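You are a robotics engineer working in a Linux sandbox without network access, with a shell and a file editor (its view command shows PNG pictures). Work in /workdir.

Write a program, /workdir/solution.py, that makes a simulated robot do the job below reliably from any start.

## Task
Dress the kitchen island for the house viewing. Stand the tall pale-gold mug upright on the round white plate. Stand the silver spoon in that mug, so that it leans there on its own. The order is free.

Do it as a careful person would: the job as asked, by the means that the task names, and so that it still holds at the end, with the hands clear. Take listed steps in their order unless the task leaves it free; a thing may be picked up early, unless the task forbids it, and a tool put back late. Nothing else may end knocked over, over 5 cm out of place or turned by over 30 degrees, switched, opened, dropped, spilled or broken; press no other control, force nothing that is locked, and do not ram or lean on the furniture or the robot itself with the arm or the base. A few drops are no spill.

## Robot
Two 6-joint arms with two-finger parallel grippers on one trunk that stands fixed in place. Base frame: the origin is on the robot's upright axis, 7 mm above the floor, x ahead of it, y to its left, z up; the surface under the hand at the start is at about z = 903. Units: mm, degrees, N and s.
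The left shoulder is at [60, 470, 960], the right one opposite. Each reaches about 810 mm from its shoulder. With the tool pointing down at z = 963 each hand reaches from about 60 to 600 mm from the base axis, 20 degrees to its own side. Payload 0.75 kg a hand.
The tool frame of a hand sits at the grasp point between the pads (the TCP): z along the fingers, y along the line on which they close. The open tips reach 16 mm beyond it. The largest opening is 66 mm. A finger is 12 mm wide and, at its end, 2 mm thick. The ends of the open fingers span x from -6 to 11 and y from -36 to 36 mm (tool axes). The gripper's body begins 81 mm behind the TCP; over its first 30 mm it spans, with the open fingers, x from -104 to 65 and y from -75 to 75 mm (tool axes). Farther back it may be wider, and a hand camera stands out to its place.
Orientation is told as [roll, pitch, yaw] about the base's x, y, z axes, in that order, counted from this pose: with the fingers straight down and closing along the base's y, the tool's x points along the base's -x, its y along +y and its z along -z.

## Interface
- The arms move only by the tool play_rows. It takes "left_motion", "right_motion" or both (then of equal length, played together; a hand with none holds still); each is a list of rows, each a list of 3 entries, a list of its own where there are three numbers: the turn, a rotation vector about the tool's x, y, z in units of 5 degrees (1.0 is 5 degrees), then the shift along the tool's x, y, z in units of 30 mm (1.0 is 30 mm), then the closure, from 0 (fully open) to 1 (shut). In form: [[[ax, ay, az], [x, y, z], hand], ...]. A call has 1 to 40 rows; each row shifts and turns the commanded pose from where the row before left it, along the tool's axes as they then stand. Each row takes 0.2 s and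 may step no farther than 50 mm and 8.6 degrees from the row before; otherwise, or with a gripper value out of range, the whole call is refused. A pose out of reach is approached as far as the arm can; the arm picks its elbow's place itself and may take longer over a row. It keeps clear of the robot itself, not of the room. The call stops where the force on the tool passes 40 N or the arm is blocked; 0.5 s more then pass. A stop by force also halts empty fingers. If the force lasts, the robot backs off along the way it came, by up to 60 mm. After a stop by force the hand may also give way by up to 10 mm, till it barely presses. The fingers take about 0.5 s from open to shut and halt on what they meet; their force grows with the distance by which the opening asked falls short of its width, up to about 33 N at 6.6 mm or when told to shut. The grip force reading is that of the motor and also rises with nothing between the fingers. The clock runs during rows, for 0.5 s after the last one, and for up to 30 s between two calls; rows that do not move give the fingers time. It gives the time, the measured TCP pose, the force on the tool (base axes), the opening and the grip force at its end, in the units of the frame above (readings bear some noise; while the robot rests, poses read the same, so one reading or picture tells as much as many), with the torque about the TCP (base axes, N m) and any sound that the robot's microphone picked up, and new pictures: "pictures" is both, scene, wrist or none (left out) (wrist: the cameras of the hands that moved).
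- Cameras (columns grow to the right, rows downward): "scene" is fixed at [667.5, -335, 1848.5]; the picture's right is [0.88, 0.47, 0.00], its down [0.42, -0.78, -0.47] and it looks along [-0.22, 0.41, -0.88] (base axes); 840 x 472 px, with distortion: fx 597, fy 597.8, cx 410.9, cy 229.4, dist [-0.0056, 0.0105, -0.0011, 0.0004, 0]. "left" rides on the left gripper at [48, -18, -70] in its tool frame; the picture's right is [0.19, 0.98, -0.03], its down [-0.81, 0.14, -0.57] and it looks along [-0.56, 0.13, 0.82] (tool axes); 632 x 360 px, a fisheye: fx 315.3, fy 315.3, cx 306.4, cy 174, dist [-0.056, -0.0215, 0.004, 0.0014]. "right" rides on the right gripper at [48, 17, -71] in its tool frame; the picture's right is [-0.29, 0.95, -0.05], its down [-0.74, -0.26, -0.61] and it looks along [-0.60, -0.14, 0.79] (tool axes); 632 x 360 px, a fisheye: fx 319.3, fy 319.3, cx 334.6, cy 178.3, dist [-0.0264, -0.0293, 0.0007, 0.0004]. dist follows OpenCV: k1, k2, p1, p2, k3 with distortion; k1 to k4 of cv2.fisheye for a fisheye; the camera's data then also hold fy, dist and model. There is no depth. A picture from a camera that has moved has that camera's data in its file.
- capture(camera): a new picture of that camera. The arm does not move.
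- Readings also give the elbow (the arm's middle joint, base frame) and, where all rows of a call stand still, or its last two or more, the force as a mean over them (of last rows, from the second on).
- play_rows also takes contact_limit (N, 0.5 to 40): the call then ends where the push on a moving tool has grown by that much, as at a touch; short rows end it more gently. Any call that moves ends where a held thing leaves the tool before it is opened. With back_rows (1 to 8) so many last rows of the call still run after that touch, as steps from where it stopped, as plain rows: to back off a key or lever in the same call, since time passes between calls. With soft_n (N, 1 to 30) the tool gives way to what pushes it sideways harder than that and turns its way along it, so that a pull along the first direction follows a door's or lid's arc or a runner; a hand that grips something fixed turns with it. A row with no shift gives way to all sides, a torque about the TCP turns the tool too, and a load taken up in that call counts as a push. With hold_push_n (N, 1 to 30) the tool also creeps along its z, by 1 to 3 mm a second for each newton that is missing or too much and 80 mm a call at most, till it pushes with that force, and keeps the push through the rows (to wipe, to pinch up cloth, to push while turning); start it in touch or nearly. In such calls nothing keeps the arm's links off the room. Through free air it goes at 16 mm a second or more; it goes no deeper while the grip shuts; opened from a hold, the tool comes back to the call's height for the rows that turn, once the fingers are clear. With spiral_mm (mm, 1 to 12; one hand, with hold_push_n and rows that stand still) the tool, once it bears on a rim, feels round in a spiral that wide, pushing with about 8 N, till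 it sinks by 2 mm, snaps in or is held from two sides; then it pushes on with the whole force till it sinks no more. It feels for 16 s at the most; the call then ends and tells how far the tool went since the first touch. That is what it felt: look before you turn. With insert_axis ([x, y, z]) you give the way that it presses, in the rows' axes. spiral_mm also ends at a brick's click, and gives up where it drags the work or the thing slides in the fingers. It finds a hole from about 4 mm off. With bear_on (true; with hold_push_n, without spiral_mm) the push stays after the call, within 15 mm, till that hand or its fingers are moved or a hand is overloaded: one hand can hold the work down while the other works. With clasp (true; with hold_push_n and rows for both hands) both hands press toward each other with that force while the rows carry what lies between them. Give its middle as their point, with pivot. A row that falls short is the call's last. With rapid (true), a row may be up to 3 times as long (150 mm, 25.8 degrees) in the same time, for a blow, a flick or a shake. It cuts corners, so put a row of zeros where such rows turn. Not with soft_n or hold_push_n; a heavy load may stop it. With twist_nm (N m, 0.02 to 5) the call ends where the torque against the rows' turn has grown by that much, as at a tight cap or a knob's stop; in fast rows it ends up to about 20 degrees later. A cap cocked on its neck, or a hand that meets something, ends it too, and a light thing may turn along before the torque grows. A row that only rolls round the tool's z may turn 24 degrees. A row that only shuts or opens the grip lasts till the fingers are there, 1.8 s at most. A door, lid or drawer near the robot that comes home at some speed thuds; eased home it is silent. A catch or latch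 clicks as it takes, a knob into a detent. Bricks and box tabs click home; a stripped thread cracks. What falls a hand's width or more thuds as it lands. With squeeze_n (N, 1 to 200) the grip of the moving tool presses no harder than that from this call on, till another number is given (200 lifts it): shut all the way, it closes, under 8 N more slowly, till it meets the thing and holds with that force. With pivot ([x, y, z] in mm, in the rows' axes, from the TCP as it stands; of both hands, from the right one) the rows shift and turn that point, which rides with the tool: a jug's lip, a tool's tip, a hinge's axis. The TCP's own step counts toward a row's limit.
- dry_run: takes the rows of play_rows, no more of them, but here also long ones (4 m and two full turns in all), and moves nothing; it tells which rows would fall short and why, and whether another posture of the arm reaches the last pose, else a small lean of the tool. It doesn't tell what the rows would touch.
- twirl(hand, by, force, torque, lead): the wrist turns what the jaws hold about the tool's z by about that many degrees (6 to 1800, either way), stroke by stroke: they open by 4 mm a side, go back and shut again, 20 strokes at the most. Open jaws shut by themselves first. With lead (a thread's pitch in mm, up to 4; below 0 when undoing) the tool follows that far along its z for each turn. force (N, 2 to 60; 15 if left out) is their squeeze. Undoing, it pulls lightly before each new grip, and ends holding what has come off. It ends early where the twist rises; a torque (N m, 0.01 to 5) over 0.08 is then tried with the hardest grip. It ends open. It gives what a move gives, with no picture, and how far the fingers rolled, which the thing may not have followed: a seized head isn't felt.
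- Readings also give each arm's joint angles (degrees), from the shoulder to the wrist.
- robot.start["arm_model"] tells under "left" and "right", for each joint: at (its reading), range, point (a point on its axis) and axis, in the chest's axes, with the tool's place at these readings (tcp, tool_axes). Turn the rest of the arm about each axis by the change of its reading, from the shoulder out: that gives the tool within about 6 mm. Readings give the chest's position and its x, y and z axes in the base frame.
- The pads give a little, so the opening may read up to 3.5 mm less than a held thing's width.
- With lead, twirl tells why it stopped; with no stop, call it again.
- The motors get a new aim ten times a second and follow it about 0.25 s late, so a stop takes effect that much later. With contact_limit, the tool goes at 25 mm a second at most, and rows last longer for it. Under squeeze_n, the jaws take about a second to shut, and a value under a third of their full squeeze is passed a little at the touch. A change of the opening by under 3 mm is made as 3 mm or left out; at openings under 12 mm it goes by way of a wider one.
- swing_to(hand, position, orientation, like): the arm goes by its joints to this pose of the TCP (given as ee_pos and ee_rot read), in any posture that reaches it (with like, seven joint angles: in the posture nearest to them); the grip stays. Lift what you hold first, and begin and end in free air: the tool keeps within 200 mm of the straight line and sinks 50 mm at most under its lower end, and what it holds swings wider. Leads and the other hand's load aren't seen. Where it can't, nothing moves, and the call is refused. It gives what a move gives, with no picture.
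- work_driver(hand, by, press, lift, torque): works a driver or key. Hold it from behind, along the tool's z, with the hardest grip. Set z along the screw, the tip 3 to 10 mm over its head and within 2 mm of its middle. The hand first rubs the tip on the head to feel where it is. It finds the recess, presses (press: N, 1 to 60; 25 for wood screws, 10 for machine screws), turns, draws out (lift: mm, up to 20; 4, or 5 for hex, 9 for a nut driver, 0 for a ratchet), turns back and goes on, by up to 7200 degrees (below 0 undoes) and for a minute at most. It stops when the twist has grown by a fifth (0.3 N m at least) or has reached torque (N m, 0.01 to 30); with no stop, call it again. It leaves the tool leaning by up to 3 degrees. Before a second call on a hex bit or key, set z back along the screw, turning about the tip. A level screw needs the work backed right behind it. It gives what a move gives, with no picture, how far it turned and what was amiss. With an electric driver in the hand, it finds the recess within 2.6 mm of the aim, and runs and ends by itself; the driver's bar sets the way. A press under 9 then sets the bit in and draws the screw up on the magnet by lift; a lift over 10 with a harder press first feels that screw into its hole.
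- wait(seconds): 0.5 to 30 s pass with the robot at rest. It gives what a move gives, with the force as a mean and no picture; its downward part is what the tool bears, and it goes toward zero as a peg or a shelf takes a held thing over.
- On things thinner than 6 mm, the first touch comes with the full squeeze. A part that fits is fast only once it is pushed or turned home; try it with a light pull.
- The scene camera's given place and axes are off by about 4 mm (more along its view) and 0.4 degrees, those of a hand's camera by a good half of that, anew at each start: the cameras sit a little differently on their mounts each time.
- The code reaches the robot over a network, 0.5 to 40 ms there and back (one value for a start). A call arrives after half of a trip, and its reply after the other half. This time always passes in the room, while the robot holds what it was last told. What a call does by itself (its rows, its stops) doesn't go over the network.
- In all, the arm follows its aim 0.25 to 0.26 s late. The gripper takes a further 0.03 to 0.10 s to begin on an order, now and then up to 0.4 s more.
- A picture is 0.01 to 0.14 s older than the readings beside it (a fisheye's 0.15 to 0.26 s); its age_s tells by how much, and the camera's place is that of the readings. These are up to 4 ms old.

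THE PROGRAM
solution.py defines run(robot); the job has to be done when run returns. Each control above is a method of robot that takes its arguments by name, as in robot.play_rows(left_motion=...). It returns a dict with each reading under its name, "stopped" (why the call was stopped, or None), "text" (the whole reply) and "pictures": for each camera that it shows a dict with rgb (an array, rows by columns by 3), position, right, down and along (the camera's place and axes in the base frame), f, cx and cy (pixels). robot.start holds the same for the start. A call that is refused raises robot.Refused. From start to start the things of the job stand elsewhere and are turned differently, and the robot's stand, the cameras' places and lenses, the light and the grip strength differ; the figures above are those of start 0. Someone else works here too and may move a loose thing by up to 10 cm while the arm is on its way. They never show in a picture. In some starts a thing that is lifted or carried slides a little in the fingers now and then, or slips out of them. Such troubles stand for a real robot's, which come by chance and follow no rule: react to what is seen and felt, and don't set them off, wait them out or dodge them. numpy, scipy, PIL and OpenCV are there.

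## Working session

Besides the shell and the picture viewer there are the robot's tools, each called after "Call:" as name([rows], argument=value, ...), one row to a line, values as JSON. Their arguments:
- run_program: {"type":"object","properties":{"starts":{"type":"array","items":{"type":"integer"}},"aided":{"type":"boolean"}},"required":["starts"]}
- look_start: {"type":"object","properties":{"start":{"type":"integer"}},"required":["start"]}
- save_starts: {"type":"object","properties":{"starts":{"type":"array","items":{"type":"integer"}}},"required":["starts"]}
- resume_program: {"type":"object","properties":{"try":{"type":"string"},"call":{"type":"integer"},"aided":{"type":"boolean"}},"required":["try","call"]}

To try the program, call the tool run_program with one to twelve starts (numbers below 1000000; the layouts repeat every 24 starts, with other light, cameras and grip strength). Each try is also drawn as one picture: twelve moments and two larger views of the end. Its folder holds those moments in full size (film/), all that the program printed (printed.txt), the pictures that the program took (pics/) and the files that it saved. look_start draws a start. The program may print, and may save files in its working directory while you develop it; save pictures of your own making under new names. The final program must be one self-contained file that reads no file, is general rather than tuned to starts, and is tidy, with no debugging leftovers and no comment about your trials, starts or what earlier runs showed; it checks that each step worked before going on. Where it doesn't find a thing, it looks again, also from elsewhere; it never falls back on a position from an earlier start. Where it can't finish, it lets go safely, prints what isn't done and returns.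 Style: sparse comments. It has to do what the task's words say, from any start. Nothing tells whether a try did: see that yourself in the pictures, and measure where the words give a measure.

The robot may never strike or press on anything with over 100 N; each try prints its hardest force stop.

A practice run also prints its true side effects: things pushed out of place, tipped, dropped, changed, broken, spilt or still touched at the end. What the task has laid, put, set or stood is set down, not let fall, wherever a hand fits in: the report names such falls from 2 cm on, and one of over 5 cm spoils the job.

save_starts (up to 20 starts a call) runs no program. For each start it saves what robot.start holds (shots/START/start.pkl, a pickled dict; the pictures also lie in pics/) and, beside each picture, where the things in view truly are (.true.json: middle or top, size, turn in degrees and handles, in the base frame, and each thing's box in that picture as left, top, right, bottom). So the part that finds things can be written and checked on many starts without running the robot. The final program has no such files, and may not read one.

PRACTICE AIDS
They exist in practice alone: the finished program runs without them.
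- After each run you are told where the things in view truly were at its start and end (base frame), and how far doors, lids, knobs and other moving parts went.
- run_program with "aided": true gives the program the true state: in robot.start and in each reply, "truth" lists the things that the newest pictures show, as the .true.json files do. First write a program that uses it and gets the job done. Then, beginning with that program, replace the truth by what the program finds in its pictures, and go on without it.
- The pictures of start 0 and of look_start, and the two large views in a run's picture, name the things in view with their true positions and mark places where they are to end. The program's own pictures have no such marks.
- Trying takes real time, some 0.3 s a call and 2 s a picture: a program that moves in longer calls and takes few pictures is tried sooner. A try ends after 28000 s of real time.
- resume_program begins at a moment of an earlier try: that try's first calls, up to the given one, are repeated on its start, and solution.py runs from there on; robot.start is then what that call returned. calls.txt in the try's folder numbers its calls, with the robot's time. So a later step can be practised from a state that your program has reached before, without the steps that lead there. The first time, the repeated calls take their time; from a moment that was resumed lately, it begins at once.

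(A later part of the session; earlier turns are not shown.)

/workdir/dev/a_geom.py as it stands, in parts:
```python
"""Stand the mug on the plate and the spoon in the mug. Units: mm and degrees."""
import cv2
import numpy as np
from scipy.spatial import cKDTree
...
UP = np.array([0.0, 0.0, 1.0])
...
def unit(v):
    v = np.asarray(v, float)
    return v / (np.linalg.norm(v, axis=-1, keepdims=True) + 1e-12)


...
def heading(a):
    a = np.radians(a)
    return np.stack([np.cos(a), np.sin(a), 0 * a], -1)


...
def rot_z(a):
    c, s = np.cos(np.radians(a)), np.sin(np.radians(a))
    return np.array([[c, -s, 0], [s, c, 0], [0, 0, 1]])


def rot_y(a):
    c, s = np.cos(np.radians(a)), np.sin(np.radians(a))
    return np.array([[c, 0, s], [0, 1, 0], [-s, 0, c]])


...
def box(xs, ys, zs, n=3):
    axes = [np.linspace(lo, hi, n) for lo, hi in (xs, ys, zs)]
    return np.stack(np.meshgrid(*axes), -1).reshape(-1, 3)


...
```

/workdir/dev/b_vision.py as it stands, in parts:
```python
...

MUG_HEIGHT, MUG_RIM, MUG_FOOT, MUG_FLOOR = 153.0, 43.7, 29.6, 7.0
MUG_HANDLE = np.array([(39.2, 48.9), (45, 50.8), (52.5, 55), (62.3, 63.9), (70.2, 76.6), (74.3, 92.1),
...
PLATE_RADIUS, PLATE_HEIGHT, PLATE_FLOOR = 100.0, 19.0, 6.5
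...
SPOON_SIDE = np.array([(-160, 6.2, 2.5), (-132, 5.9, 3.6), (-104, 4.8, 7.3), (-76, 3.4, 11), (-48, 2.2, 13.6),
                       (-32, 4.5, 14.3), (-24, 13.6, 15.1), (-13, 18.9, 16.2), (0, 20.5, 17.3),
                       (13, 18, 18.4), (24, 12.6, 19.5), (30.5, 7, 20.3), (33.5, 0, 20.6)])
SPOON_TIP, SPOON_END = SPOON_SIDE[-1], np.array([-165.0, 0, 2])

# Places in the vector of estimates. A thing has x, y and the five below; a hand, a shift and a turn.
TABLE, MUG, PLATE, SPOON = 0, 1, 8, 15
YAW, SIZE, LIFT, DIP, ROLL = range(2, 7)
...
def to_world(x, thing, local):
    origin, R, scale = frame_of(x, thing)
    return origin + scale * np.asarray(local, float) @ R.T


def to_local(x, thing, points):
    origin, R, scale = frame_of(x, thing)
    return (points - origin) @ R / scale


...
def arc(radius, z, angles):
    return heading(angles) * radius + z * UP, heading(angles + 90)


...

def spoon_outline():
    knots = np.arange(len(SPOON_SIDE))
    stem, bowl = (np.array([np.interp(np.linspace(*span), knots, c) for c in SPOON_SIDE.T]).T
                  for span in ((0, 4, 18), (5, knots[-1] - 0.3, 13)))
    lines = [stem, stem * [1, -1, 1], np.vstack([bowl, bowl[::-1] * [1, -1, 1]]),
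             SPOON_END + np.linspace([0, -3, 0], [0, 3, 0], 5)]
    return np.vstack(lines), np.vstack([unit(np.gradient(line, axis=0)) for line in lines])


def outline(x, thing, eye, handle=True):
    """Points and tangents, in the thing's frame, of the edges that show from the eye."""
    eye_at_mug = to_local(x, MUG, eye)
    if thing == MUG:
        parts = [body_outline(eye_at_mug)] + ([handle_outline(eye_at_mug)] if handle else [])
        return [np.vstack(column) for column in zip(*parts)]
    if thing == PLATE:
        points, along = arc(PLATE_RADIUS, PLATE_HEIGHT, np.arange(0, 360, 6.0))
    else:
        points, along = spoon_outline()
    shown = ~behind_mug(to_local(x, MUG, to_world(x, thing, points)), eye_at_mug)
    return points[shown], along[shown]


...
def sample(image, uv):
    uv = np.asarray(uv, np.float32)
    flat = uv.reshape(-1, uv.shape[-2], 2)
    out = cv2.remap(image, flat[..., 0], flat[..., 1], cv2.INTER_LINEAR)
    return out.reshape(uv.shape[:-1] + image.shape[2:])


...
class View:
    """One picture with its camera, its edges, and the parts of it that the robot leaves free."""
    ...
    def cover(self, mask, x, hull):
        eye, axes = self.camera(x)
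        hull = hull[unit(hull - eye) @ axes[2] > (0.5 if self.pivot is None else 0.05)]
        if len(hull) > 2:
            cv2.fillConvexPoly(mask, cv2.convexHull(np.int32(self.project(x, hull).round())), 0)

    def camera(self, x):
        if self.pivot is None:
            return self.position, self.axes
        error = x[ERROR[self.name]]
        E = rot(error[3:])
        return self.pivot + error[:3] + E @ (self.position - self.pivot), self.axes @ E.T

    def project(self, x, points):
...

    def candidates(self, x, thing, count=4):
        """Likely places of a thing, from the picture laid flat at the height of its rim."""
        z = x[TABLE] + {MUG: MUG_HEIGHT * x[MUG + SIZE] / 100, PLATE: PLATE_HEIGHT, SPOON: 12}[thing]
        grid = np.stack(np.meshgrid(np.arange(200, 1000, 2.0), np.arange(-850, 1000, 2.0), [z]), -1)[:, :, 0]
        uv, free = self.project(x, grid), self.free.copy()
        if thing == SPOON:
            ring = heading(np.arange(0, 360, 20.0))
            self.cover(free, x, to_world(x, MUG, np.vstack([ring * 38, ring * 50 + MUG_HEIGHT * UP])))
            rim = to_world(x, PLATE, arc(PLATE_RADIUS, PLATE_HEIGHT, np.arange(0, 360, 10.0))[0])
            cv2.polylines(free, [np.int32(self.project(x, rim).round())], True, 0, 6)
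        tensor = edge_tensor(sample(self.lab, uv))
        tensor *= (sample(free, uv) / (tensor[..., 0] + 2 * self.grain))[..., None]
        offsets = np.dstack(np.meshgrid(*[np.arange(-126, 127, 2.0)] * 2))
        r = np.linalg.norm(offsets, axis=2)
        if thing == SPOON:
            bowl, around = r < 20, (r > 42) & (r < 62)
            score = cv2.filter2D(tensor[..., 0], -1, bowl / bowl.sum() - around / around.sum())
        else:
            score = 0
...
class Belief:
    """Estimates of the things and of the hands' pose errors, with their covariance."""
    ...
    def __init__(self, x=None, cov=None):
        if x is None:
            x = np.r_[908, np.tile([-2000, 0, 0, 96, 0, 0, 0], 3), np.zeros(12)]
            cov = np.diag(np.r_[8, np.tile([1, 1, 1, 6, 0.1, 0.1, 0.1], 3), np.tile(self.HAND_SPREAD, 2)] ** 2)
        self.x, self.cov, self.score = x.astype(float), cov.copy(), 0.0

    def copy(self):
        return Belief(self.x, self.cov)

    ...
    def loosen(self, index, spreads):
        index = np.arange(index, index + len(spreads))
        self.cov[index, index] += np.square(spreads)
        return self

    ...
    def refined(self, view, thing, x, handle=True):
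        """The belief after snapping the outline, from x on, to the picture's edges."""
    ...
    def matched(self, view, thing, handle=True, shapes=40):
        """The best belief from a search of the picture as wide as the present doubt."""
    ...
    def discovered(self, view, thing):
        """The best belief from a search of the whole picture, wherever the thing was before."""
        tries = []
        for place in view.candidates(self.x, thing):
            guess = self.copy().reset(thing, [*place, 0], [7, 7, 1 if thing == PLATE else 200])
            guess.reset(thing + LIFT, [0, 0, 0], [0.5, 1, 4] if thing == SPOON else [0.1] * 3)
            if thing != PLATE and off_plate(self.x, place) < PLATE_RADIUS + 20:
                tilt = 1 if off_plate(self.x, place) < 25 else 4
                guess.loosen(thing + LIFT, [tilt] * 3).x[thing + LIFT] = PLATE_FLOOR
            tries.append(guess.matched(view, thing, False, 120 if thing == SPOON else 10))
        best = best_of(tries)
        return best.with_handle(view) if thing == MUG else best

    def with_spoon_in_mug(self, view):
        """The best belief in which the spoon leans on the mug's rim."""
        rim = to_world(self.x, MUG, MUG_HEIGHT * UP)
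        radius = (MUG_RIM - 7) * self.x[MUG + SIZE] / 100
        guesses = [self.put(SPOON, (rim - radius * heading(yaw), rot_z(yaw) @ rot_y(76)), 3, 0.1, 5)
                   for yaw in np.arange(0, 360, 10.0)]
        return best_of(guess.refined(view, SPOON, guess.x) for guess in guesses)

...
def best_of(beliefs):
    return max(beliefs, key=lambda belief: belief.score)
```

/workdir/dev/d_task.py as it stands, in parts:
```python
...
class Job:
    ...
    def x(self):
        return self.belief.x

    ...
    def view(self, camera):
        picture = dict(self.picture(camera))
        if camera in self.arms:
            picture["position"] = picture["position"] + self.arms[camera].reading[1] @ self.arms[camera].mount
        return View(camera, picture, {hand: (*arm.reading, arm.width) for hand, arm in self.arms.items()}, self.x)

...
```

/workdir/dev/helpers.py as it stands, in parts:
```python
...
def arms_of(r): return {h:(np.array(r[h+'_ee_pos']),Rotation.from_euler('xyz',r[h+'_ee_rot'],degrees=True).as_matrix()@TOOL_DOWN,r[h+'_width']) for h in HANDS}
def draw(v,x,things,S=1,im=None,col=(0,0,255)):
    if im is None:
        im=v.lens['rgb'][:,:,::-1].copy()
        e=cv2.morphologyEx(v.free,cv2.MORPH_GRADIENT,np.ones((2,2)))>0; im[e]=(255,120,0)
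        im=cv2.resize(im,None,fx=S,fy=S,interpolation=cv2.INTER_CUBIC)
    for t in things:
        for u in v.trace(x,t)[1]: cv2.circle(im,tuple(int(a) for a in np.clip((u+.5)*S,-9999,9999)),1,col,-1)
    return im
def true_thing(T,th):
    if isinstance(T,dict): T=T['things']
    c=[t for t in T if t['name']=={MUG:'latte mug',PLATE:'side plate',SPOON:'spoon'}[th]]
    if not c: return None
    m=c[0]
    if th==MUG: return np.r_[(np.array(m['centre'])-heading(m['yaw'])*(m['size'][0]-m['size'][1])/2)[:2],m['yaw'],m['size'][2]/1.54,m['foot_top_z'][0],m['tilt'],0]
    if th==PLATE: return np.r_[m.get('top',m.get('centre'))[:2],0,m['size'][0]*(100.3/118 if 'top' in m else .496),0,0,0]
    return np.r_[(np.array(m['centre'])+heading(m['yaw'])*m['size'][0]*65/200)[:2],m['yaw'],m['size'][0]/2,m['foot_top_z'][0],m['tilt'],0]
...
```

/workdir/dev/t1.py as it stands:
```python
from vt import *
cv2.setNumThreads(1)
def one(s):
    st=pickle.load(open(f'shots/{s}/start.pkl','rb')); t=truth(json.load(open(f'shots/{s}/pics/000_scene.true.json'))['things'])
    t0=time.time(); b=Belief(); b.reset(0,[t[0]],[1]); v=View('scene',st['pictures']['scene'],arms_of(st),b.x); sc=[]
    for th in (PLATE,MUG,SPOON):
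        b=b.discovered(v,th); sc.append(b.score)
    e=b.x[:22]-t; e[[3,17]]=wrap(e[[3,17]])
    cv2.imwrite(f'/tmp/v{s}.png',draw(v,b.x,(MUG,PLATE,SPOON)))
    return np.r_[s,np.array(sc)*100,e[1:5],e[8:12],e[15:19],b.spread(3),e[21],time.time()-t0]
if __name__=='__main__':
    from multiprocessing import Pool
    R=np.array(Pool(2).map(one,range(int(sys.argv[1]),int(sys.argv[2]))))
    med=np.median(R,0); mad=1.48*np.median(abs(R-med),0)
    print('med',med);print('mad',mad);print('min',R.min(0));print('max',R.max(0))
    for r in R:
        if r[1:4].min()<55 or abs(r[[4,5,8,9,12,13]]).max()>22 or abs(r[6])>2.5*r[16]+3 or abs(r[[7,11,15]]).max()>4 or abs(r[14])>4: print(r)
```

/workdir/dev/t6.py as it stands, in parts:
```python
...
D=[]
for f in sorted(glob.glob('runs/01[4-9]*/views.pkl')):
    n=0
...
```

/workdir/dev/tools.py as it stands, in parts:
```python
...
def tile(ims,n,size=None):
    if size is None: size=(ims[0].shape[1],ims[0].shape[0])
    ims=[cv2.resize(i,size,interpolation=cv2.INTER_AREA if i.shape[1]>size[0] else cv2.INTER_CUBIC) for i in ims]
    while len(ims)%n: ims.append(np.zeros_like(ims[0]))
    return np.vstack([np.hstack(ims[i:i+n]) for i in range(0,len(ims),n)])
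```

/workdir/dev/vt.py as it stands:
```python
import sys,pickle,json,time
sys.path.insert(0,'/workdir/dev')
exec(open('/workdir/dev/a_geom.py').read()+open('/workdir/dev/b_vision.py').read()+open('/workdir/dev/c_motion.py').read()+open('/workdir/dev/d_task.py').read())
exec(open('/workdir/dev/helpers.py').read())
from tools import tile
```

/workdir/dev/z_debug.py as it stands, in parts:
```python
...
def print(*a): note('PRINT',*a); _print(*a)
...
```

View /tmp/o.png

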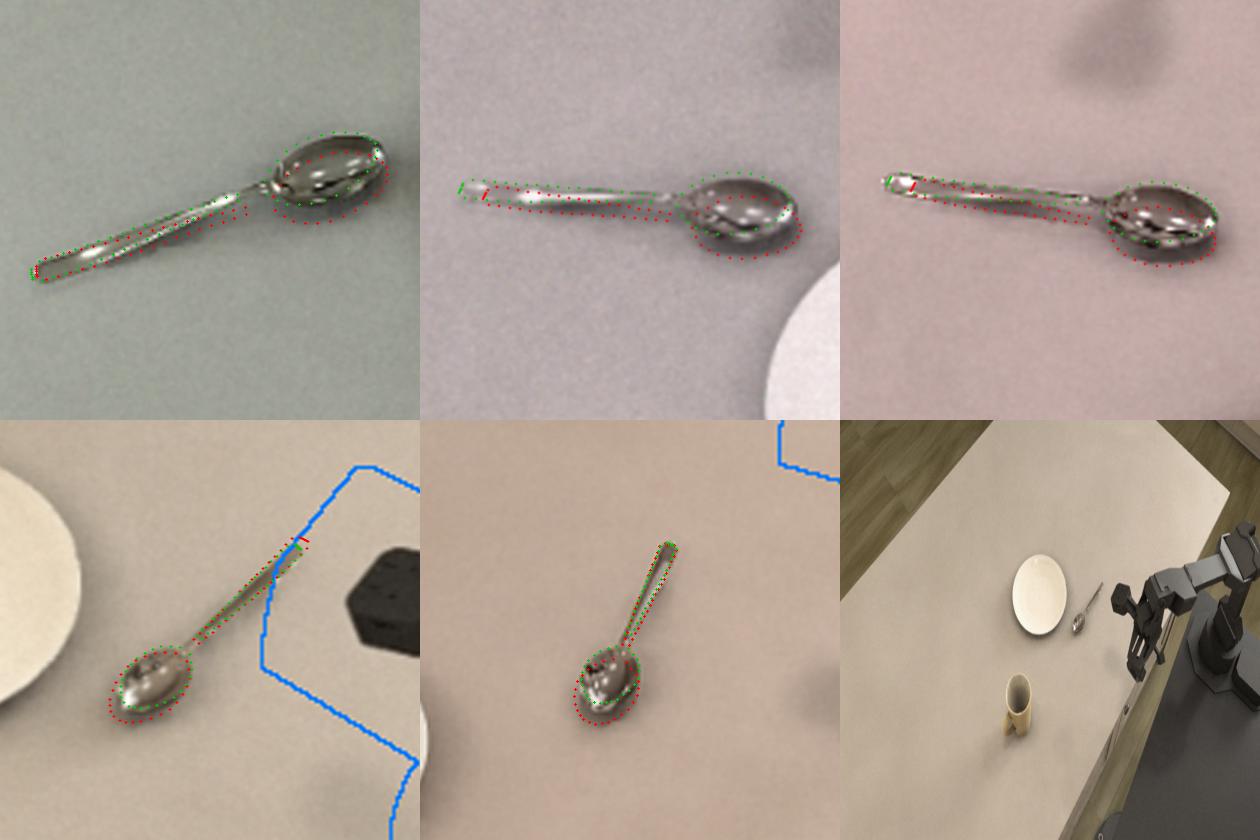

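```bash
cd /workdir; python3 - <<'E'
p='dev/b_vision.py'; s=open(p).read()
a=s.index('def spoon_outline'); b=s.index('def outline(')
s=s[:a]+'''def spoon_outline(eye):
    knots = np.arange(len(SPOON_SIDE))
    stem, bowl = (np.array([np.interp(np.linspace(*span), knots, c) for c in SPOON_SIDE.T]).T
                  for span in ((0, 4, 18), (5, knots[-1] - 0.3, 13)))
    sight = unit((eye - BOWL_MIDDLE) / BOWL_RADII)
    across = unit(np.cross(sight, UP))
    belly = heading(np.linspace(25, 155, 10))[:, :2] @ [across, np.cross(sight, across)]
    lines = [stem, stem * [1, -1, 1], np.vstack([bowl, bowl[::-1] * [1, -1, 1]]),
             BOWL_MIDDLE + BOWL_RADII * belly, SPOON_END + np.linspace([0, -3, 0], [0, 3, 0], 5)]
    return np.vstack(lines), np.vstack([unit(np.gradient(line, axis=0)) for line in lines])


'''+s[b:]
s=s.replace("points, along = spoon_outline()","points, along = spoon_outline(to_local(x, SPOON, eye))")
s=s.replace('''SPOON_TIP, SPOON_END = SPOON_SIDE[-1], np.array([-165.0, 0, 2])
''','''SPOON_TIP, SPOON_END = SPOON_SIDE[-1], np.array([-165.0, 0, 2])
BOWL_MIDDLE, BOWL_RADII = np.array([1.0, 0, 17]), np.array([32.0, 20.5, 15])
''')
s=s.replace('''np.tile(self.HAND_SPREAD, 2)] ** 2)
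''','''np.tile(self.HAND_SPREAD, 2)] ** 2)
            x[SPOON + SIZE] -= 2.7
            cov[MUG + SIZE, SPOON + SIZE] = cov[SPOON + SIZE, MUG + SIZE] = 34
''')
s=s.replace('''    def candidates(self, x, thing, count=4):''','''    def clutter(self, x):
        """Share of the lying spoon's surroundings that is not plain."""
        stations = np.linspace(-190, 50, 25)
        around = np.vstack([np.c_[stations, 0 * stations + side, 0 * stations] for side in (-45, -32, 32, 45)])
        uv = self.project(x, to_world(x, SPOON, around))
        colours = sample(self.lab, uv)
        odd = np.linalg.norm(colours - np.median(colours, 0), axis=1) > 14
        return np.mean((odd | (sample(self.tensor, uv)[:, 0] > 6 * self.grain)) * sample(self.free, uv))

    def candidates(self, x, thing, count=4):''')
s=s.replace('''            tries.append(guess.matched(view, thing, False, 120 if thing == SPOON else 10))
''','''            tries.append(guess.matched(view, thing, False, 180 if thing == SPOON else 10))
            if thing == SPOON:
                tries[-1].score -= 0.5 * view.clutter(tries[-1].x)
''')
open(p,'w').write(s)
p='dev/t1.py'; s=open(p).read()
s=s.replace("    e=b.x","""    g=b.copy(); v2=View('scene',st['pictures']['scene'],arms_of(st),b.x); v2.cover(v2.free,b.x,to_world(t,SPOON,box((-190,60),(-45,45),(0,20)))); v2.field*=v2.free[...,None]; fp=b.discovered(v2,SPOON).score
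    v2=View('scene',st['pictures']['scene'],arms_of(st),b.x); v2.cover(v2.free,b.x,to_world(t,MUG,box((-50,90),(-50,50),(0,160)))); v2.field*=v2.free[...,None]; fm=b.discovered(v2,MUG).score
    e=b.x""").replace("e[21],time","fp*100,fm*100,time")
open(p,'w').write(s)
E
OMP_NUM_THREADS=1 OPENBLAS_NUM_THREADS=1 python3 dev/t1.py 0 80
```

```text
med [39.5 97.  86.6 60.1 -0.8  0.8  0.4  0.3 -1.1 -0.3 -0.   0.4  0.2  2.6 -0.3  0.3  1.2 20.8 22.9  3.1]
mad [29.6  1.2  6.1  5.8  5.   5.1  1.5  0.7  5.2  4.8  0.   0.5  6.2  4.7  1.2  1.3  0.9  9.1  5.7  0.2]
min [   0.    78.1   68.7   40.9  -12.9   -9.2 -143.3   -4.   -13.1  -11.7   -0.    -1.   -12.6  -11.9   -3.9   -2.9    0.4   -4.3   12.9    2.7]
max [ 79.   98.9  94.8  81.7   9.9  10.3 166.9   2.    8.5   8.3   0.    1.7  20.5  13.8   4.6   3.4  93.6  43.3  48.5   3.6]
[ 0.  97.6 87.1 52.   2.1 -3.  14.6  0.7  2.1 -3.5  0.   0.6  9.2 -0.1 -1.6  2.6 24.2 22.8 31.8  3.6]
[ 3.  98.5 90.6 52.2  1.8 -3.9  0.1  0.2  0.3 -3.9  0.   0.4  3.2 -2.2 -0.4 -0.8  0.9 12.8 16.8  3.3]
[  5.   98.1  80.5  54.   -4.2  -2.6 -10.4  -2.5  -5.1  -1.2  -0.    0.3  -5.    0.4   0.1  -1.8  28.8  25.7  32.1   3.1]
[  7.   95.7  85.9  52.5  -2.2  10.3 -28.3   0.6  -3.2   8.3  -0.    0.8  -5.7   7.    1.6   1.3  25.8  19.2  23.5   3.2]
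[13.  94.7 77.5 54.6 -4.1  6.3  1.8 -1.5 -5.6  3.4 -0.  -0.  -5.4  1.9  0.2 -2.9  0.8 26.7 48.5  3.3]
[16.  96.6 84.8 46.4  5.5  5.2 -0.4  1.3  5.5  3.4 -0.   0.4 18.2 12.5 -3.2 -0.2  0.8 12.5 16.9  3.3]
[17.  95.9 83.9 48.7 -5.   5.3  3.9  1.5 -1.5  4.2  0.   1.2 -0.   4.7 -0.7  1.4 20.9 22.7 21.   3.2]
[23.  97.2 91.2 46.8 -4.8  1.6  0.8 -0.2 -3.6  2.2 -0.  -0.6  3.7 13.1 -1.7  2.3  0.8  4.6 32.9  3.2]
[29.  98.2 84.1 54.9 -1.3  6.3  6.8  1.5  3.8  6.1 -0.   1.7 -6.1  0.4  4.6 -0.7 60.3 29.8 29.7  3.3]
[30.  98.4 79.1 54.   5.2  5.6  1.4 -1.8  4.3  3.1  0.   0.5 15.1  2.5 -3.6 -0.4  1.4 -4.3 19.2  3.1]
[31.  96.6 68.7 57.2 -6.6  2.6  2.9 -4.  -9.6 -0.2 -0.   0.8 -8.7 11.1 -2.  -2.7  0.8 23.1 21.8  3. ]
[ 36.   97.   86.9  52.8 -10.7   4.3   0.8   1.4  -9.    1.8  -0.    0.6   1.1   1.1  -3.7   0.4   1.   17.4  19.3   3.1]
[ 47.   96.2  77.9  42.9 -12.1  -1.6   2.9  -1.5 -12.9  -3.6  -0.    1.2  -7.1   6.   -1.5  -0.9   0.8  14.   18.7   3.1]
[52.  97.8 87.6 54.6  3.8 -3.7  0.6  0.8  6.5 -1.7 -0.   0.4 20.5 -1.4 -3.9 -0.6  1.2 20.6 27.9  3.1]
[59.  95.9 78.9 54.7  3.3  1.  -4.7 -0.3  3.4  0.8 -0.  -0.1  4.4 -0.3 -1.  -2.1 28.8 26.9 29.7  2.7]
[69.  98.  79.5 49.3 -2.4 -5.5 40.  -1.6 -2.5 -5.9 -0.   0.8  7.2 -9.  -2.5 -1.8 30.9 19.9 20.5  3. ]
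[70.  96.5 90.4 40.9  0.2 -0.7  0.3  0.3 -2.6 -2.4 -0.   0.4  4.5  5.7 -2.6  2.9  0.6 32.5 26.3  3.3]
[72.  97.1 90.5 53.6 -4.1 -4.1  0.1  0.7 -2.  -5.   0.   1.2 10.5 -0.8 -3.3  1.7  0.8 10.2 30.   3.1]
[74.  97.3 85.6 54.5 -0.8  3.2 29.   0.2 -1.5  2.9 -0.  -0.1 -1.8  2.8  0.4 -1.1 32.4 17.  24.7  3. ]
[78.  95.2 90.8 55.  -0.6 -5.5  0.1  1.1 -1.7 -9.3  0.   0.9 -4.1 -6.6  1.1  0.4  0.8 16.1 23.2  3.2]
```

```bash
cd /workdir; cat > dev/t8.py <<'E'
from vt import *
import glob
crops=[]
for f in sorted(glob.glob('runs/'+sys.argv[1]+'/views.pkl')):
    V=pickle.load(open(f,'rb'))
    for i,w in enumerate(V):
        if len(w['x'])!=34: continue
        sp=true_thing(w['truth'],SPOON); m=true_thing(w['truth'],MUG)
        if m is None: continue
        T=w['truth']['things'] if isinstance(w['truth'],dict) else w['truth']
        c=[t for t in T if t['name']=='spoon']
        inside=bool(c) and np.linalg.norm(np.array(c[0]['centre'][:2])-m[:2])<45 and c[0]['centre'][2]<m[4]+125
        held=min(a[2] for a in w['arms'].values())<20
        if held or not (w['by'] in('run','survey') or inside): continue
        v=View(w['name'],w['pic'],w['arms'],w['x']); b=Belief(w['x'],w['cov'])
        if b.x[MUG]<-1000: b=b.discovered(v,MUG)
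        else: b=b.loosen(MUG,[3,3,3,1]).matched(v,MUG)
        t0=time.time(); r=b.with_spoon_in_mug(v)
        print(f.split('/')[1],i,w['name'],w['by'],inside,round(b.score,2),round(r.score,2),r.x[17:22],round(time.time()-t0,1))
        if inside or r.score>.35:
            uv=v.project(r.x,to_world(r.x,MUG,[0,0,140])); S=3 if w['name']=='scene' else 1
            im=cv2.getRectSubPix(draw(v,r.x,(SPOON,),S),(300,300),tuple(uv*S)); cv2.putText(im,f'{inside} {r.score:.2f}',(5,20),0,.6,(0,255,255),2); crops.append(im)
cv2.imwrite('/tmp/o.png',tile(crops[:24],6,(260,260)))
E
python3 dev/t8.py '015*' | cut -c5-90
```

```text
start0 0 scene survey False 0.8 0.78 [130.   96.2 148.7  61.7   0.5] 0.3
start0 1 left run False 0.66 0.27 [-90.   99.1 148.   81.    0. ] 0.4
start0 13 scene survey False 0.76 0.81 [130.   99.6 149.3  67.9   0.3] 0.3
start0 24 left stand_spoon True 0.79 0.62 [-150.    98.5  151.3   72.7    4.4] 0.4
start0 25 scene survey True 0.75 0.78 [100.   98.9 150.6  67.7  -0.8] 0.3
start0 26 left take_mug True 0.88 0.07 [-60.   98.1 152.1  76.2   0.1] 0.2
start0 27 left take_mug True 0.81 0.07 [-40.   98.1 151.9  75.9  -0.5] 0.1
start0 28 left take_mug True 0.74 0.04 [-50.   98.  151.1  76.4   0.6] 0.1
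start0 29 left take_mug True 0.67 0.0 [  0.   98.2 149.7  76.    0. ] 0.1
start0 30 left take_mug True 0.4 0.0 [  0.   98.2 150.   76.    0. ] 0.1
start0 36 left move_mug True 0.83 0.0 [  0.   98.2 158.8  76.    0. ] 0.2
start0 37 scene survey True 0.74 0.73 [ 70.   98.8 155.6  70.3  -1.2] 0.3
start12 0 scene survey False 0.83 0.23 [110.   89.6 138.2  82.2  -0.2] 0.3
start12 1 left run False 0.81 0.27 [  0.   95.  138.8  76.3   1.4] 0.4
start12 13 scene survey False 0.61 0.76 [-60.   94.6 141.2  74.1   0.3] 0.3
start12 24 left stand_spoon True 0.8 0.25 [ 90.   87.1 144.3  77.1   1.7] 0.4
start12 25 scene survey True 0.66 0.76 [-100.    88.2  140.    74.1   -0.7] 0.3
start13 0 scene survey False 0.78 0.72 [-120.    97.5  147.8   63.4    0.2] 0.3
start13 1 left run False 0.79 0.27 [-40.   97.1 145.5  75.3  -0.2] 0.4
start13 13 scene survey False 0.74 0.74 [-140.    97.2  153.1   61.4   -0.5] 0.3
start13 19 scene survey False 0.75 0.74 [-140.    98.   153.3   61.4   -0.6] 0.3
start13 20 scene survey False 0.75 0.74 [-140.    98.   153.4   61.4   -0.6] 0.3
start13 21 scene survey False 0.75 0.74 [-140.    98.   153.4   61.4   -0.6] 0.3
start13 22 scene survey False 0.75 0.74 [-140.    98.   153.4   61.4   -0.4] 0.3
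start2 0 scene survey False 0.93 0.38 [-160.    94.6  140.2   75.5   -1.5] 0.3
start2 1 right run False 0.86 0.24 [150.   95.7 143.6  76.6   1.1] 0.4
start2 13 scene survey False 0.82 0.3 [ 30.   95.2 141.   76.7   1.1] 0.3
start2 25 scene survey False 0.83 0.28 [-100.    94.7  147.7   77.5   -2.4] 0.3
start2 29 scene survey False 0.83 0.3 [110.   96.6 148.8  79.7  -1.3] 0.3
start2 33 scene survey False 0.83 0.31 [110.   90.4 149.2  77.5  -2.2] 0.3
start2 37 scene survey False 0.83 0.31 [110.   89.5 149.5  77.1  -2.2] 0.3
start21 0 scene survey False 0.92 0.74 [110.   97.7 143.6  62.3   0.7] 0.3
start21 1 left run False 0.8 0.34 [-110.    92.   143.6   73.7    0.2] 0.4
start21 13 scene survey False 0.93 0.85 [100.   92.3 143.5  66.2   0.4] 0.3
start21 25 scene survey False 0.85 0.82 [ 80.   91.6 150.1  64.5   0.5] 0.3
start21 33 scene survey True 0.81 0.83 [ 40.   92.5 149.8  64.5  -0.4] 0.3
start21 34 scene survey True 0.81 0.83 [ 40.   92.4 149.9  64.4  -0.3] 0.3
start21 35 scene survey True 0.81 0.83 [ 40.   92.5 149.9  64.5  -0.5] 0.3
start3 0 scene survey False 0.89 0.81 [-160.    97.9  149.7   62.9    0.6] 0.3
start3 1 left run False 0.83 0.29 [-100.    96.7  145.3   76.5    0.3] 0.4
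start3 13 scene survey False 0.77 0.79 [180.   96.5 151.1  64.4  -1.5] 0.3
start3 24 left stand_spoon True 0.83 0.84 [-170.    91.   153.5   75.     1.2] 0.3
start3 25 scene survey True 0.78 0.8 [-140.    90.9  151.2   64.9    0.9] 0.3
start8 0 scene survey False 0.87 0.7 [ 70.   97.5 135.8  64.   -0.6] 0.3
start8 1 left run False 0.83 0.49 [ 10.   90.9 135.3  63.4   0.9] 0.4
start8 12 left stand_spoon True 0.79 0.66 [ 20.   91.9 136.5  77.   -0.2] 0.4
start8 13 scene survey True 0.86 0.75 [ 70.   91.8 135.6  62.8  -0.7] 0.3
start8 14 left take_mug True 0.85 0.48 [ 70.   90.3 135.9  77.2  -0.6] 0.2
start8 15 left take_mug True 0.82 0.1 [-90.   91.5 136.8  74.2  -0.2] 0.2
start8 16 left take_mug True 0.81 0.08 [-60.   91.7 137.1  74.8   0.5] 0.1
start8 17 left take_mug True 0.45 0.0 [  0.   91.2 134.8  76.    0. ] 0.1
start8 18 left take_mug True 0.42 0.0 [  0.   91.2 135.1  76.    0. ] 0.1
start8 24 left move_mug True 0.47 0.09 [-110.    91.3  134.9   75.5    0. ] 0.2
start8 25 scene survey True 0.81 0.86 [ 90.   91.8 135.4  68.1  -0.6] 0.3
start8 26 right take_mug True 0.86 0.45 [  0.   91.3 137.9  75.6  -0.9] 0.2
start8 27 right take_mug True 0.81 0.47 [  0.   90.  134.4  77.7   0.4] 0.2
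start8 28 right take_mug True 0.79 0.24 [  0.   90.5 135.4  75.8   1.4] 0.2
start8 29 right take_mug True 0.73 0.06 [-70.   91.3 134.1  75.4   0.7] 0.1
start8 30 right take_mug True 0.72 0.03 [-90.   91.1 134.1  75.6   0.3] 0.1
start8 35 scene survey True 0.13 0.39 [ 80.   88.1 177.1  78.5   7.1] 0.3
start8 36 scene survey True 0.12 0.42 [ 70.   88.5 177.   78.2   3.9] 0.3
start8 37 scene survey True 0.12 0.4 [ 70.   88.3 177.1  78.5   4. ] 0.3
start9 0 scene survey False 0.84 0.75 [170.   97.2 149.7  80.   -0.1] 0.3
start9 1 left run False 0.84 0.24 [-100.    95.8  149.8   73.3    0.2] 0.4
start9 2 scene survey False 0.8 0.78 [170.   95.6 149.8  80.   -0.3] 0.3
start9 3 scene survey False 0.8 0.75 [170.   95.4 149.7  79.9  -0.4] 0.3
start9 4 scene survey False 0.8 0.78 [170.   95.5 149.6  80.   -0.4] 0.3
start9 5 scene survey False 0.8 0.76 [-150.    95.5  149.5   79.4    0.9] 0.3
start9 6 scene survey False 0.8 0.76 [170.   95.5 149.7  79.9  -0.5] 0.3
```

View /tmp/o.png

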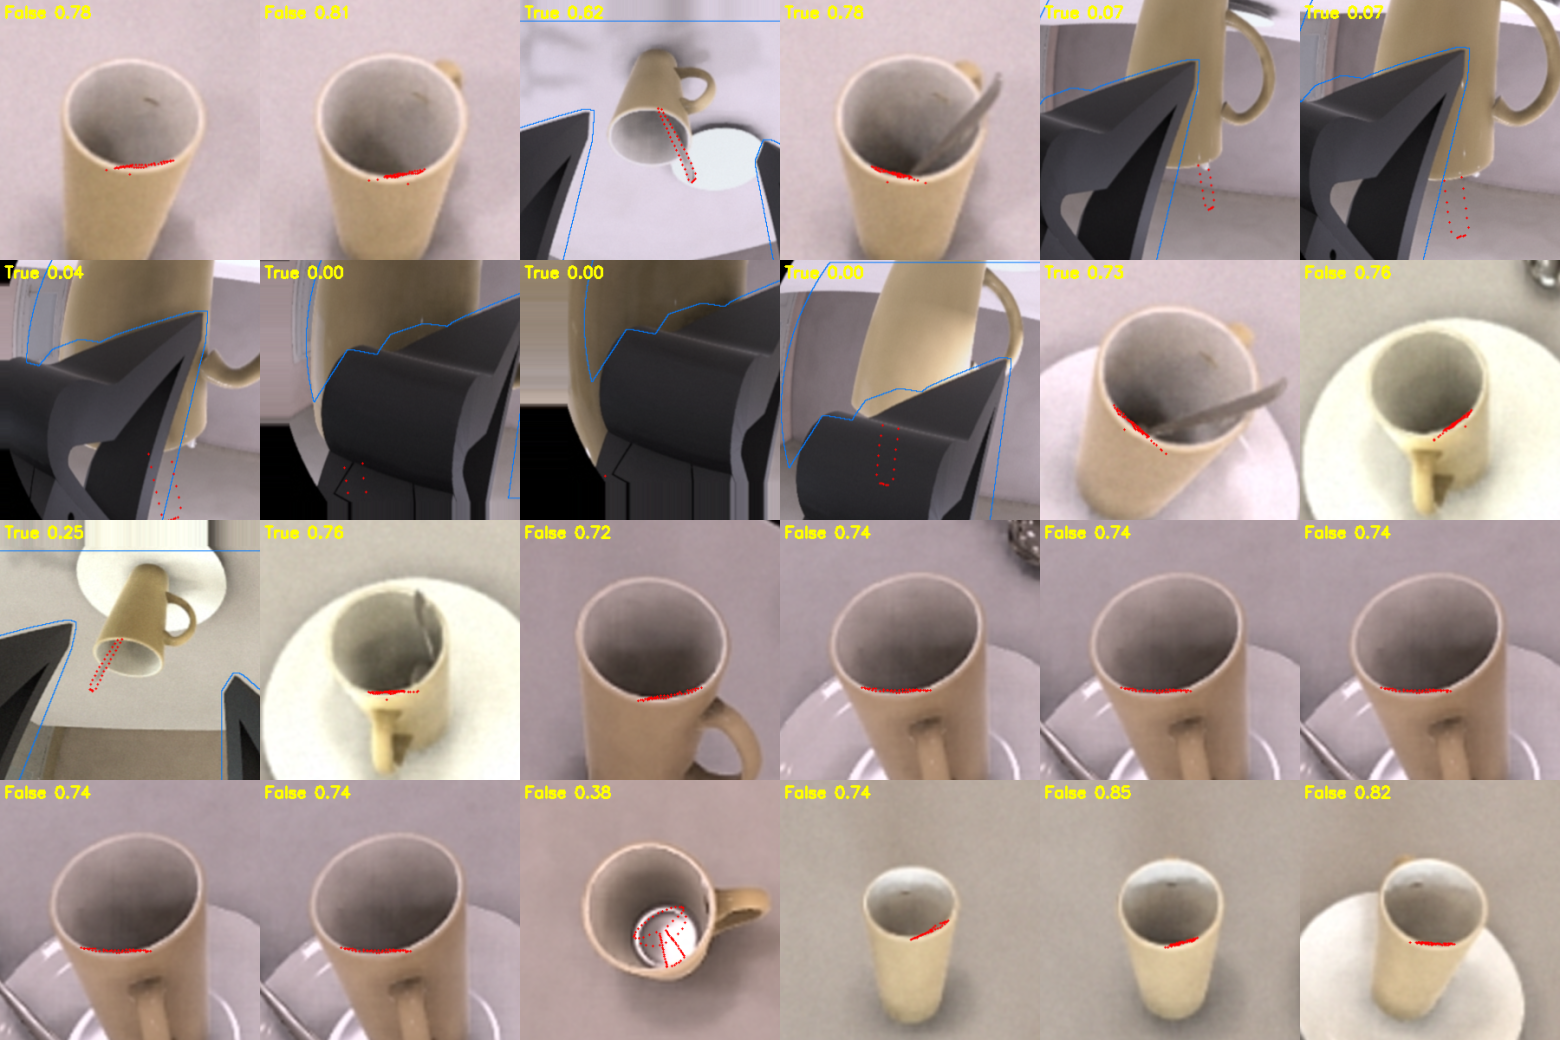

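```bash
cd /workdir; python3 - <<'E'
p='dev/b_vision.py'; s=open(p).read()
s=s.replace('''        uv, free = self.project(x, grid), self.free.copy()
        if thing == SPOON:
            ring = heading(np.arange(0, 360, 20.0))
            self.cover(free, x, to_world(x, MUG, np.vstack([ring * 38, ring * 50 + MUG_HEIGHT * UP])))
            rim = to_world(x, PLATE, arc(PLATE_RADIUS, PLATE_HEIGHT, np.arange(0, 360, 10.0))[0])
            cv2.polylines(free, [np.int32(self.project(x, rim).round())], True, 0, 6)
''','''        uv, free = self.project(x, grid), self.free
        if thing == SPOON:
            free = self.without_rims(x).free
            self.cover(free, x, to_world(x, MUG, np.vstack([RING * 38, RING * 50 + MUG_HEIGHT * UP])))
''')
s=s.replace('''    def camera(self, x):''','''    def without_rims(self, x):
        view = copy.copy(self)
        view.free = self.free.copy()
        for thing, radius, z in ((MUG, MUG_RIM - 2, MUG_HEIGHT), (PLATE, PLATE_RADIUS, PLATE_HEIGHT)):
            uv = self.project(x, to_world(x, thing, RING * radius + z * UP))
            width = 4 + 2.5 * np.ptp(uv, axis=0).max() / radius
            cv2.polylines(view.free, [np.int32(uv.round())], True, 0, int(min(width, 12)))
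        return view

    def camera(self, x):''')
s=s.replace('''rot_z(yaw) @ rot_y(76)), 3, 0.1, 5)
                   for yaw in np.arange(0, 360, 10.0)]
        return best_of(guess.refined(view, SPOON, guess.x) for guess in guesses)''','''rot_z(yaw + skew) @ rot_y(76)), 3, 0.1, 3)
                   for yaw in np.arange(0, 360, 10.0) for skew in (-12, 12)]
        view = view.without_rims(self.x)
        return best_of(guess.refined(view, SPOON, guess.x) for guess in guesses)''')
open(p,'w').write(s)
p='dev/a_geom.py'; s=open(p).read()
s=s.replace("import cv2\n","import copy\n\nimport cv2\n")
open(p,'w').write(s)
p='dev/b_vision.py'; s=open(p).read()
s=s.replace("MUG_HEIGHT, MUG_RIM, MUG_FOOT, MUG_FLOOR =","RING = heading(np.arange(0, 360, 10.0))\nMUG_HEIGHT, MUG_RIM, MUG_FOOT, MUG_FLOOR =")
open(p,'w').write(s)
p='dev/t8.py'; s=open(p).read()
s=s.replace("or inside): continue","or inside) or w['by'] in ('take_mug','move_mug'): continue").replace("        print(f.split","        R.setdefault((w['name']=='scene',bool(inside)),[]).append(int(r.score*100)) #").replace("crops=[]","crops=[]; R={}")+"\nfor k in R: print(k,sorted(R[k]))\n"
open(p,'w').write(s)
E
python3 dev/t8.py '015*'
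```

```text
(True, False) [9, 10, 11, 11, 11, 12, 13, 22, 25, 26, 29, 31, 31, 32, 33, 38, 39, 39, 39, 40, 40, 40, 41, 41, 42, 43, 48, 48]
(False, False) [8, 8, 12, 12, 13, 16, 22, 30]
(False, True) [22, 50, 70, 91]
(True, True) [24, 29, 32, 33, 37, 46, 47, 47, 49, 55, 60, 61]
```

View /tmp/o.png

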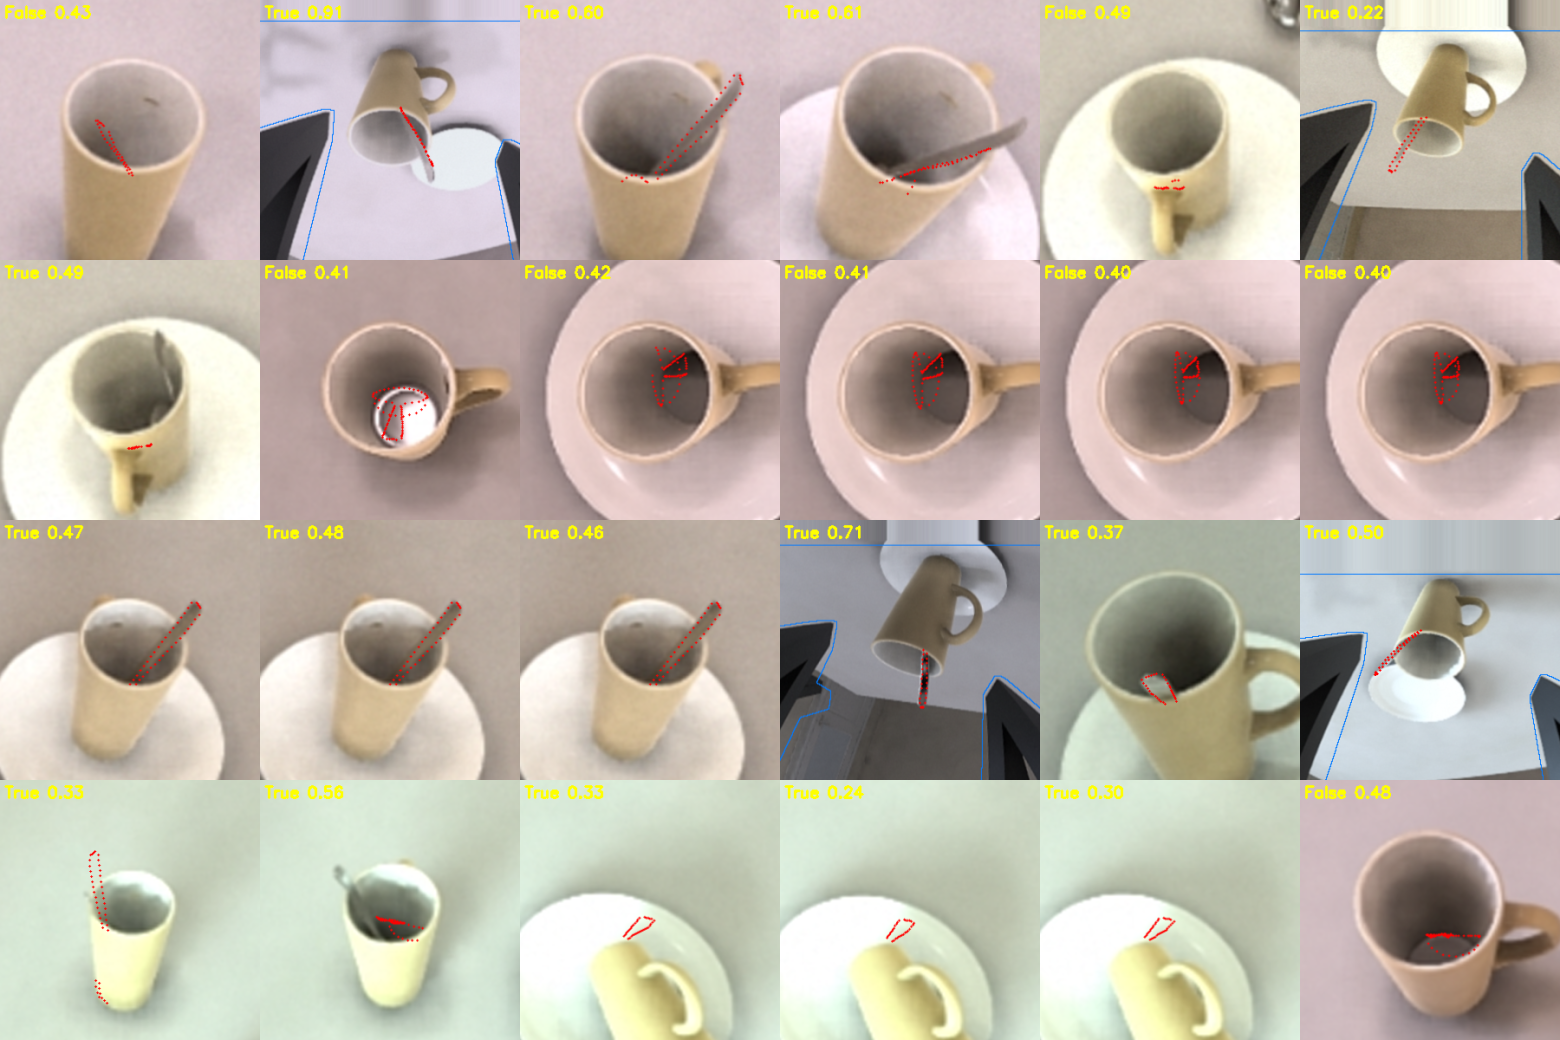

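```bash
cd /workdir; python3 - <<'E'
import pickle
st=pickle.load(open('shots/0/start.pkl','rb'))
for h in ('left','right'):
    m=st['arm_model'][h]; js=m['joints'] if isinstance(m,dict) and 'joints' in m else m
    print(h,[ (j['range']) for j in (js.values() if isinstance(js,dict) else js) if isinstance(j,dict) and 'range' in j])
E
grep -h "out of reach" runs/01[4-8]*/log.txt | cut -c1-200; grep -n -B3 -A3 "out of reach, app" runs/015_start8/log.txt | sed 's/  */ /g' | cut -c1-170 | head -12
```

```text
left []
right []
[ 182.1 #82] TEXT right hand out of reach, approached as far as the arm can: row 15 (row 15: joint 5 at its end (1 is at the shoulder); short by 12.0 mm and 0.0 degrees)
[ 185.8 #82] PRINT 16 14.0 LOST [(0, 9.3), (0, 9.3), (0, 9.3), (0, 9.3), (0, 9.3), (1, 9.3), (1, 9.3)] as out of reach
[ 187.4 #84] TEXT right hand out of reach, approached as far as the arm can: row 4 (row 4: joint 5 at its end (1 is at the shoulder); short by 14.0 mm and 6.0 degrees)
    raise Setback(self.rig.reply["stopped"] or "a pose was out of reach")
<run_path>.Setback: a pose was out of reach
    raise Setback(self.rig.reply["stopped"] or "a pose was out of reach")
<run_path>.Setback: a pose was out of reach
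[ 294.6 #135] TEXT right hand out of reach, approached as far as the arm can: row 17 (row 17: joint 5 at its end (1 is at the shoulder); short by 3.0 mm and 2.0 degrees)
[ 298.5 #135] PRINT 24 17.0 LOST [(73, 1.8), (73, 1.8), (73, 1.8), (73, 1.8), (73, 1.8), (75, 1.6), (75, 1.6)] as out of reach
[ 300.3 #137] TEXT right hand out of reach, approached as far as the arm can: row 4 (row 4: joint 5 at its end (1 is at the shoulder); short by 7.0 mm and 4.0 degrees)
    raise Setback(self.rig.reply["stopped"] or "a pose was out of reach")
<run_path>.Setback: a pose was out of reach
    raise Setback(self.rig.reply["stopped"] or "a pose was out of reach")
<run_path>.Setback: a pose was out of reach
```

```bash
cd /workdir; python3 - <<'E'
import pickle
st=pickle.load(open('shots/0/start.pkl','rb'))
for h in ('left','right'): print(h, st['arm_model'][h]['range'] if 'range' in st['arm_model'][h] else str(st['arm_model'][h])[:700])
E
f=$(grep -l "short by 12.0" runs/018*/log.txt); grep -B3 -A4 "short by 12.0" $f | sed 's/  */ /g' | cut -c1-170
```

```text
left [[-175.0, 175.0], [-104.0, 70.0], [0.0, 0.0], [2.0, 178.0], [-175.0, 175.0], [-105.0, 126.0], [-175.0, 175.0]]
right [[-175.0, 175.0], [-104.0, 70.0], [0.0, 0.0], [2.0, 178.0], [-175.0, 175.0], [-105.0, 126.0], [-175.0, 175.0]]
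[ 179.2 #80] grip right 40 40.3 0.1 mug[550 -1 980] y90 t0 z908 spoon[ 552 -387 916] y91 t14 z903
[ 182.1 #81] follow right 11 [ 555.4 -441.1 1007.5] miss [-2.3 1.2 -2.6] [0.4 0.3 0.1] F [ 0.2 -0.5 -8.9] w 40.3 q [ 1 20 71 5 78 91] mug[550 -1 980] y90 t0 z908 spoon[ 5
[ 182.1 #81] PRINT -8 0.0 [ 1. -0.3 1.6] [(0, 9.3), (0, 9.3), (0, 9.3), (0, 9.3), (0, 9.3), (1, 9.3), (1, 9.3)]
[ 182.1 #82] TEXT right hand out of reach, approached as far as the arm can: row 15 (row 15: joint 5 at its end (1 is at the shoulder); short by 12.0 mm and 0.0 degrees)
[ 185.8 #82] PRINT 16 14.0 LOST [(0, 9.3), (0, 9.3), (0, 9.3), (0, 9.3), (0, 9.3), (1, 9.3), (1, 9.3)] as out of reach
[ 187.4 #83] grip right 60 60.0 0.1 mug[550 -1 980] y90 t0 z908 spoon[ 552 -387 916] y91 t14 z903
[ 187.4 #84] TEXT right hand out of reach, approached as far as the arm can: row 4 (row 4: joint 5 at its end (1 is at the shoulder); short by 14.0 mm and 6.0 degrees)
[ 188.7 #84] PRINT Traceback (most recent call last):
```

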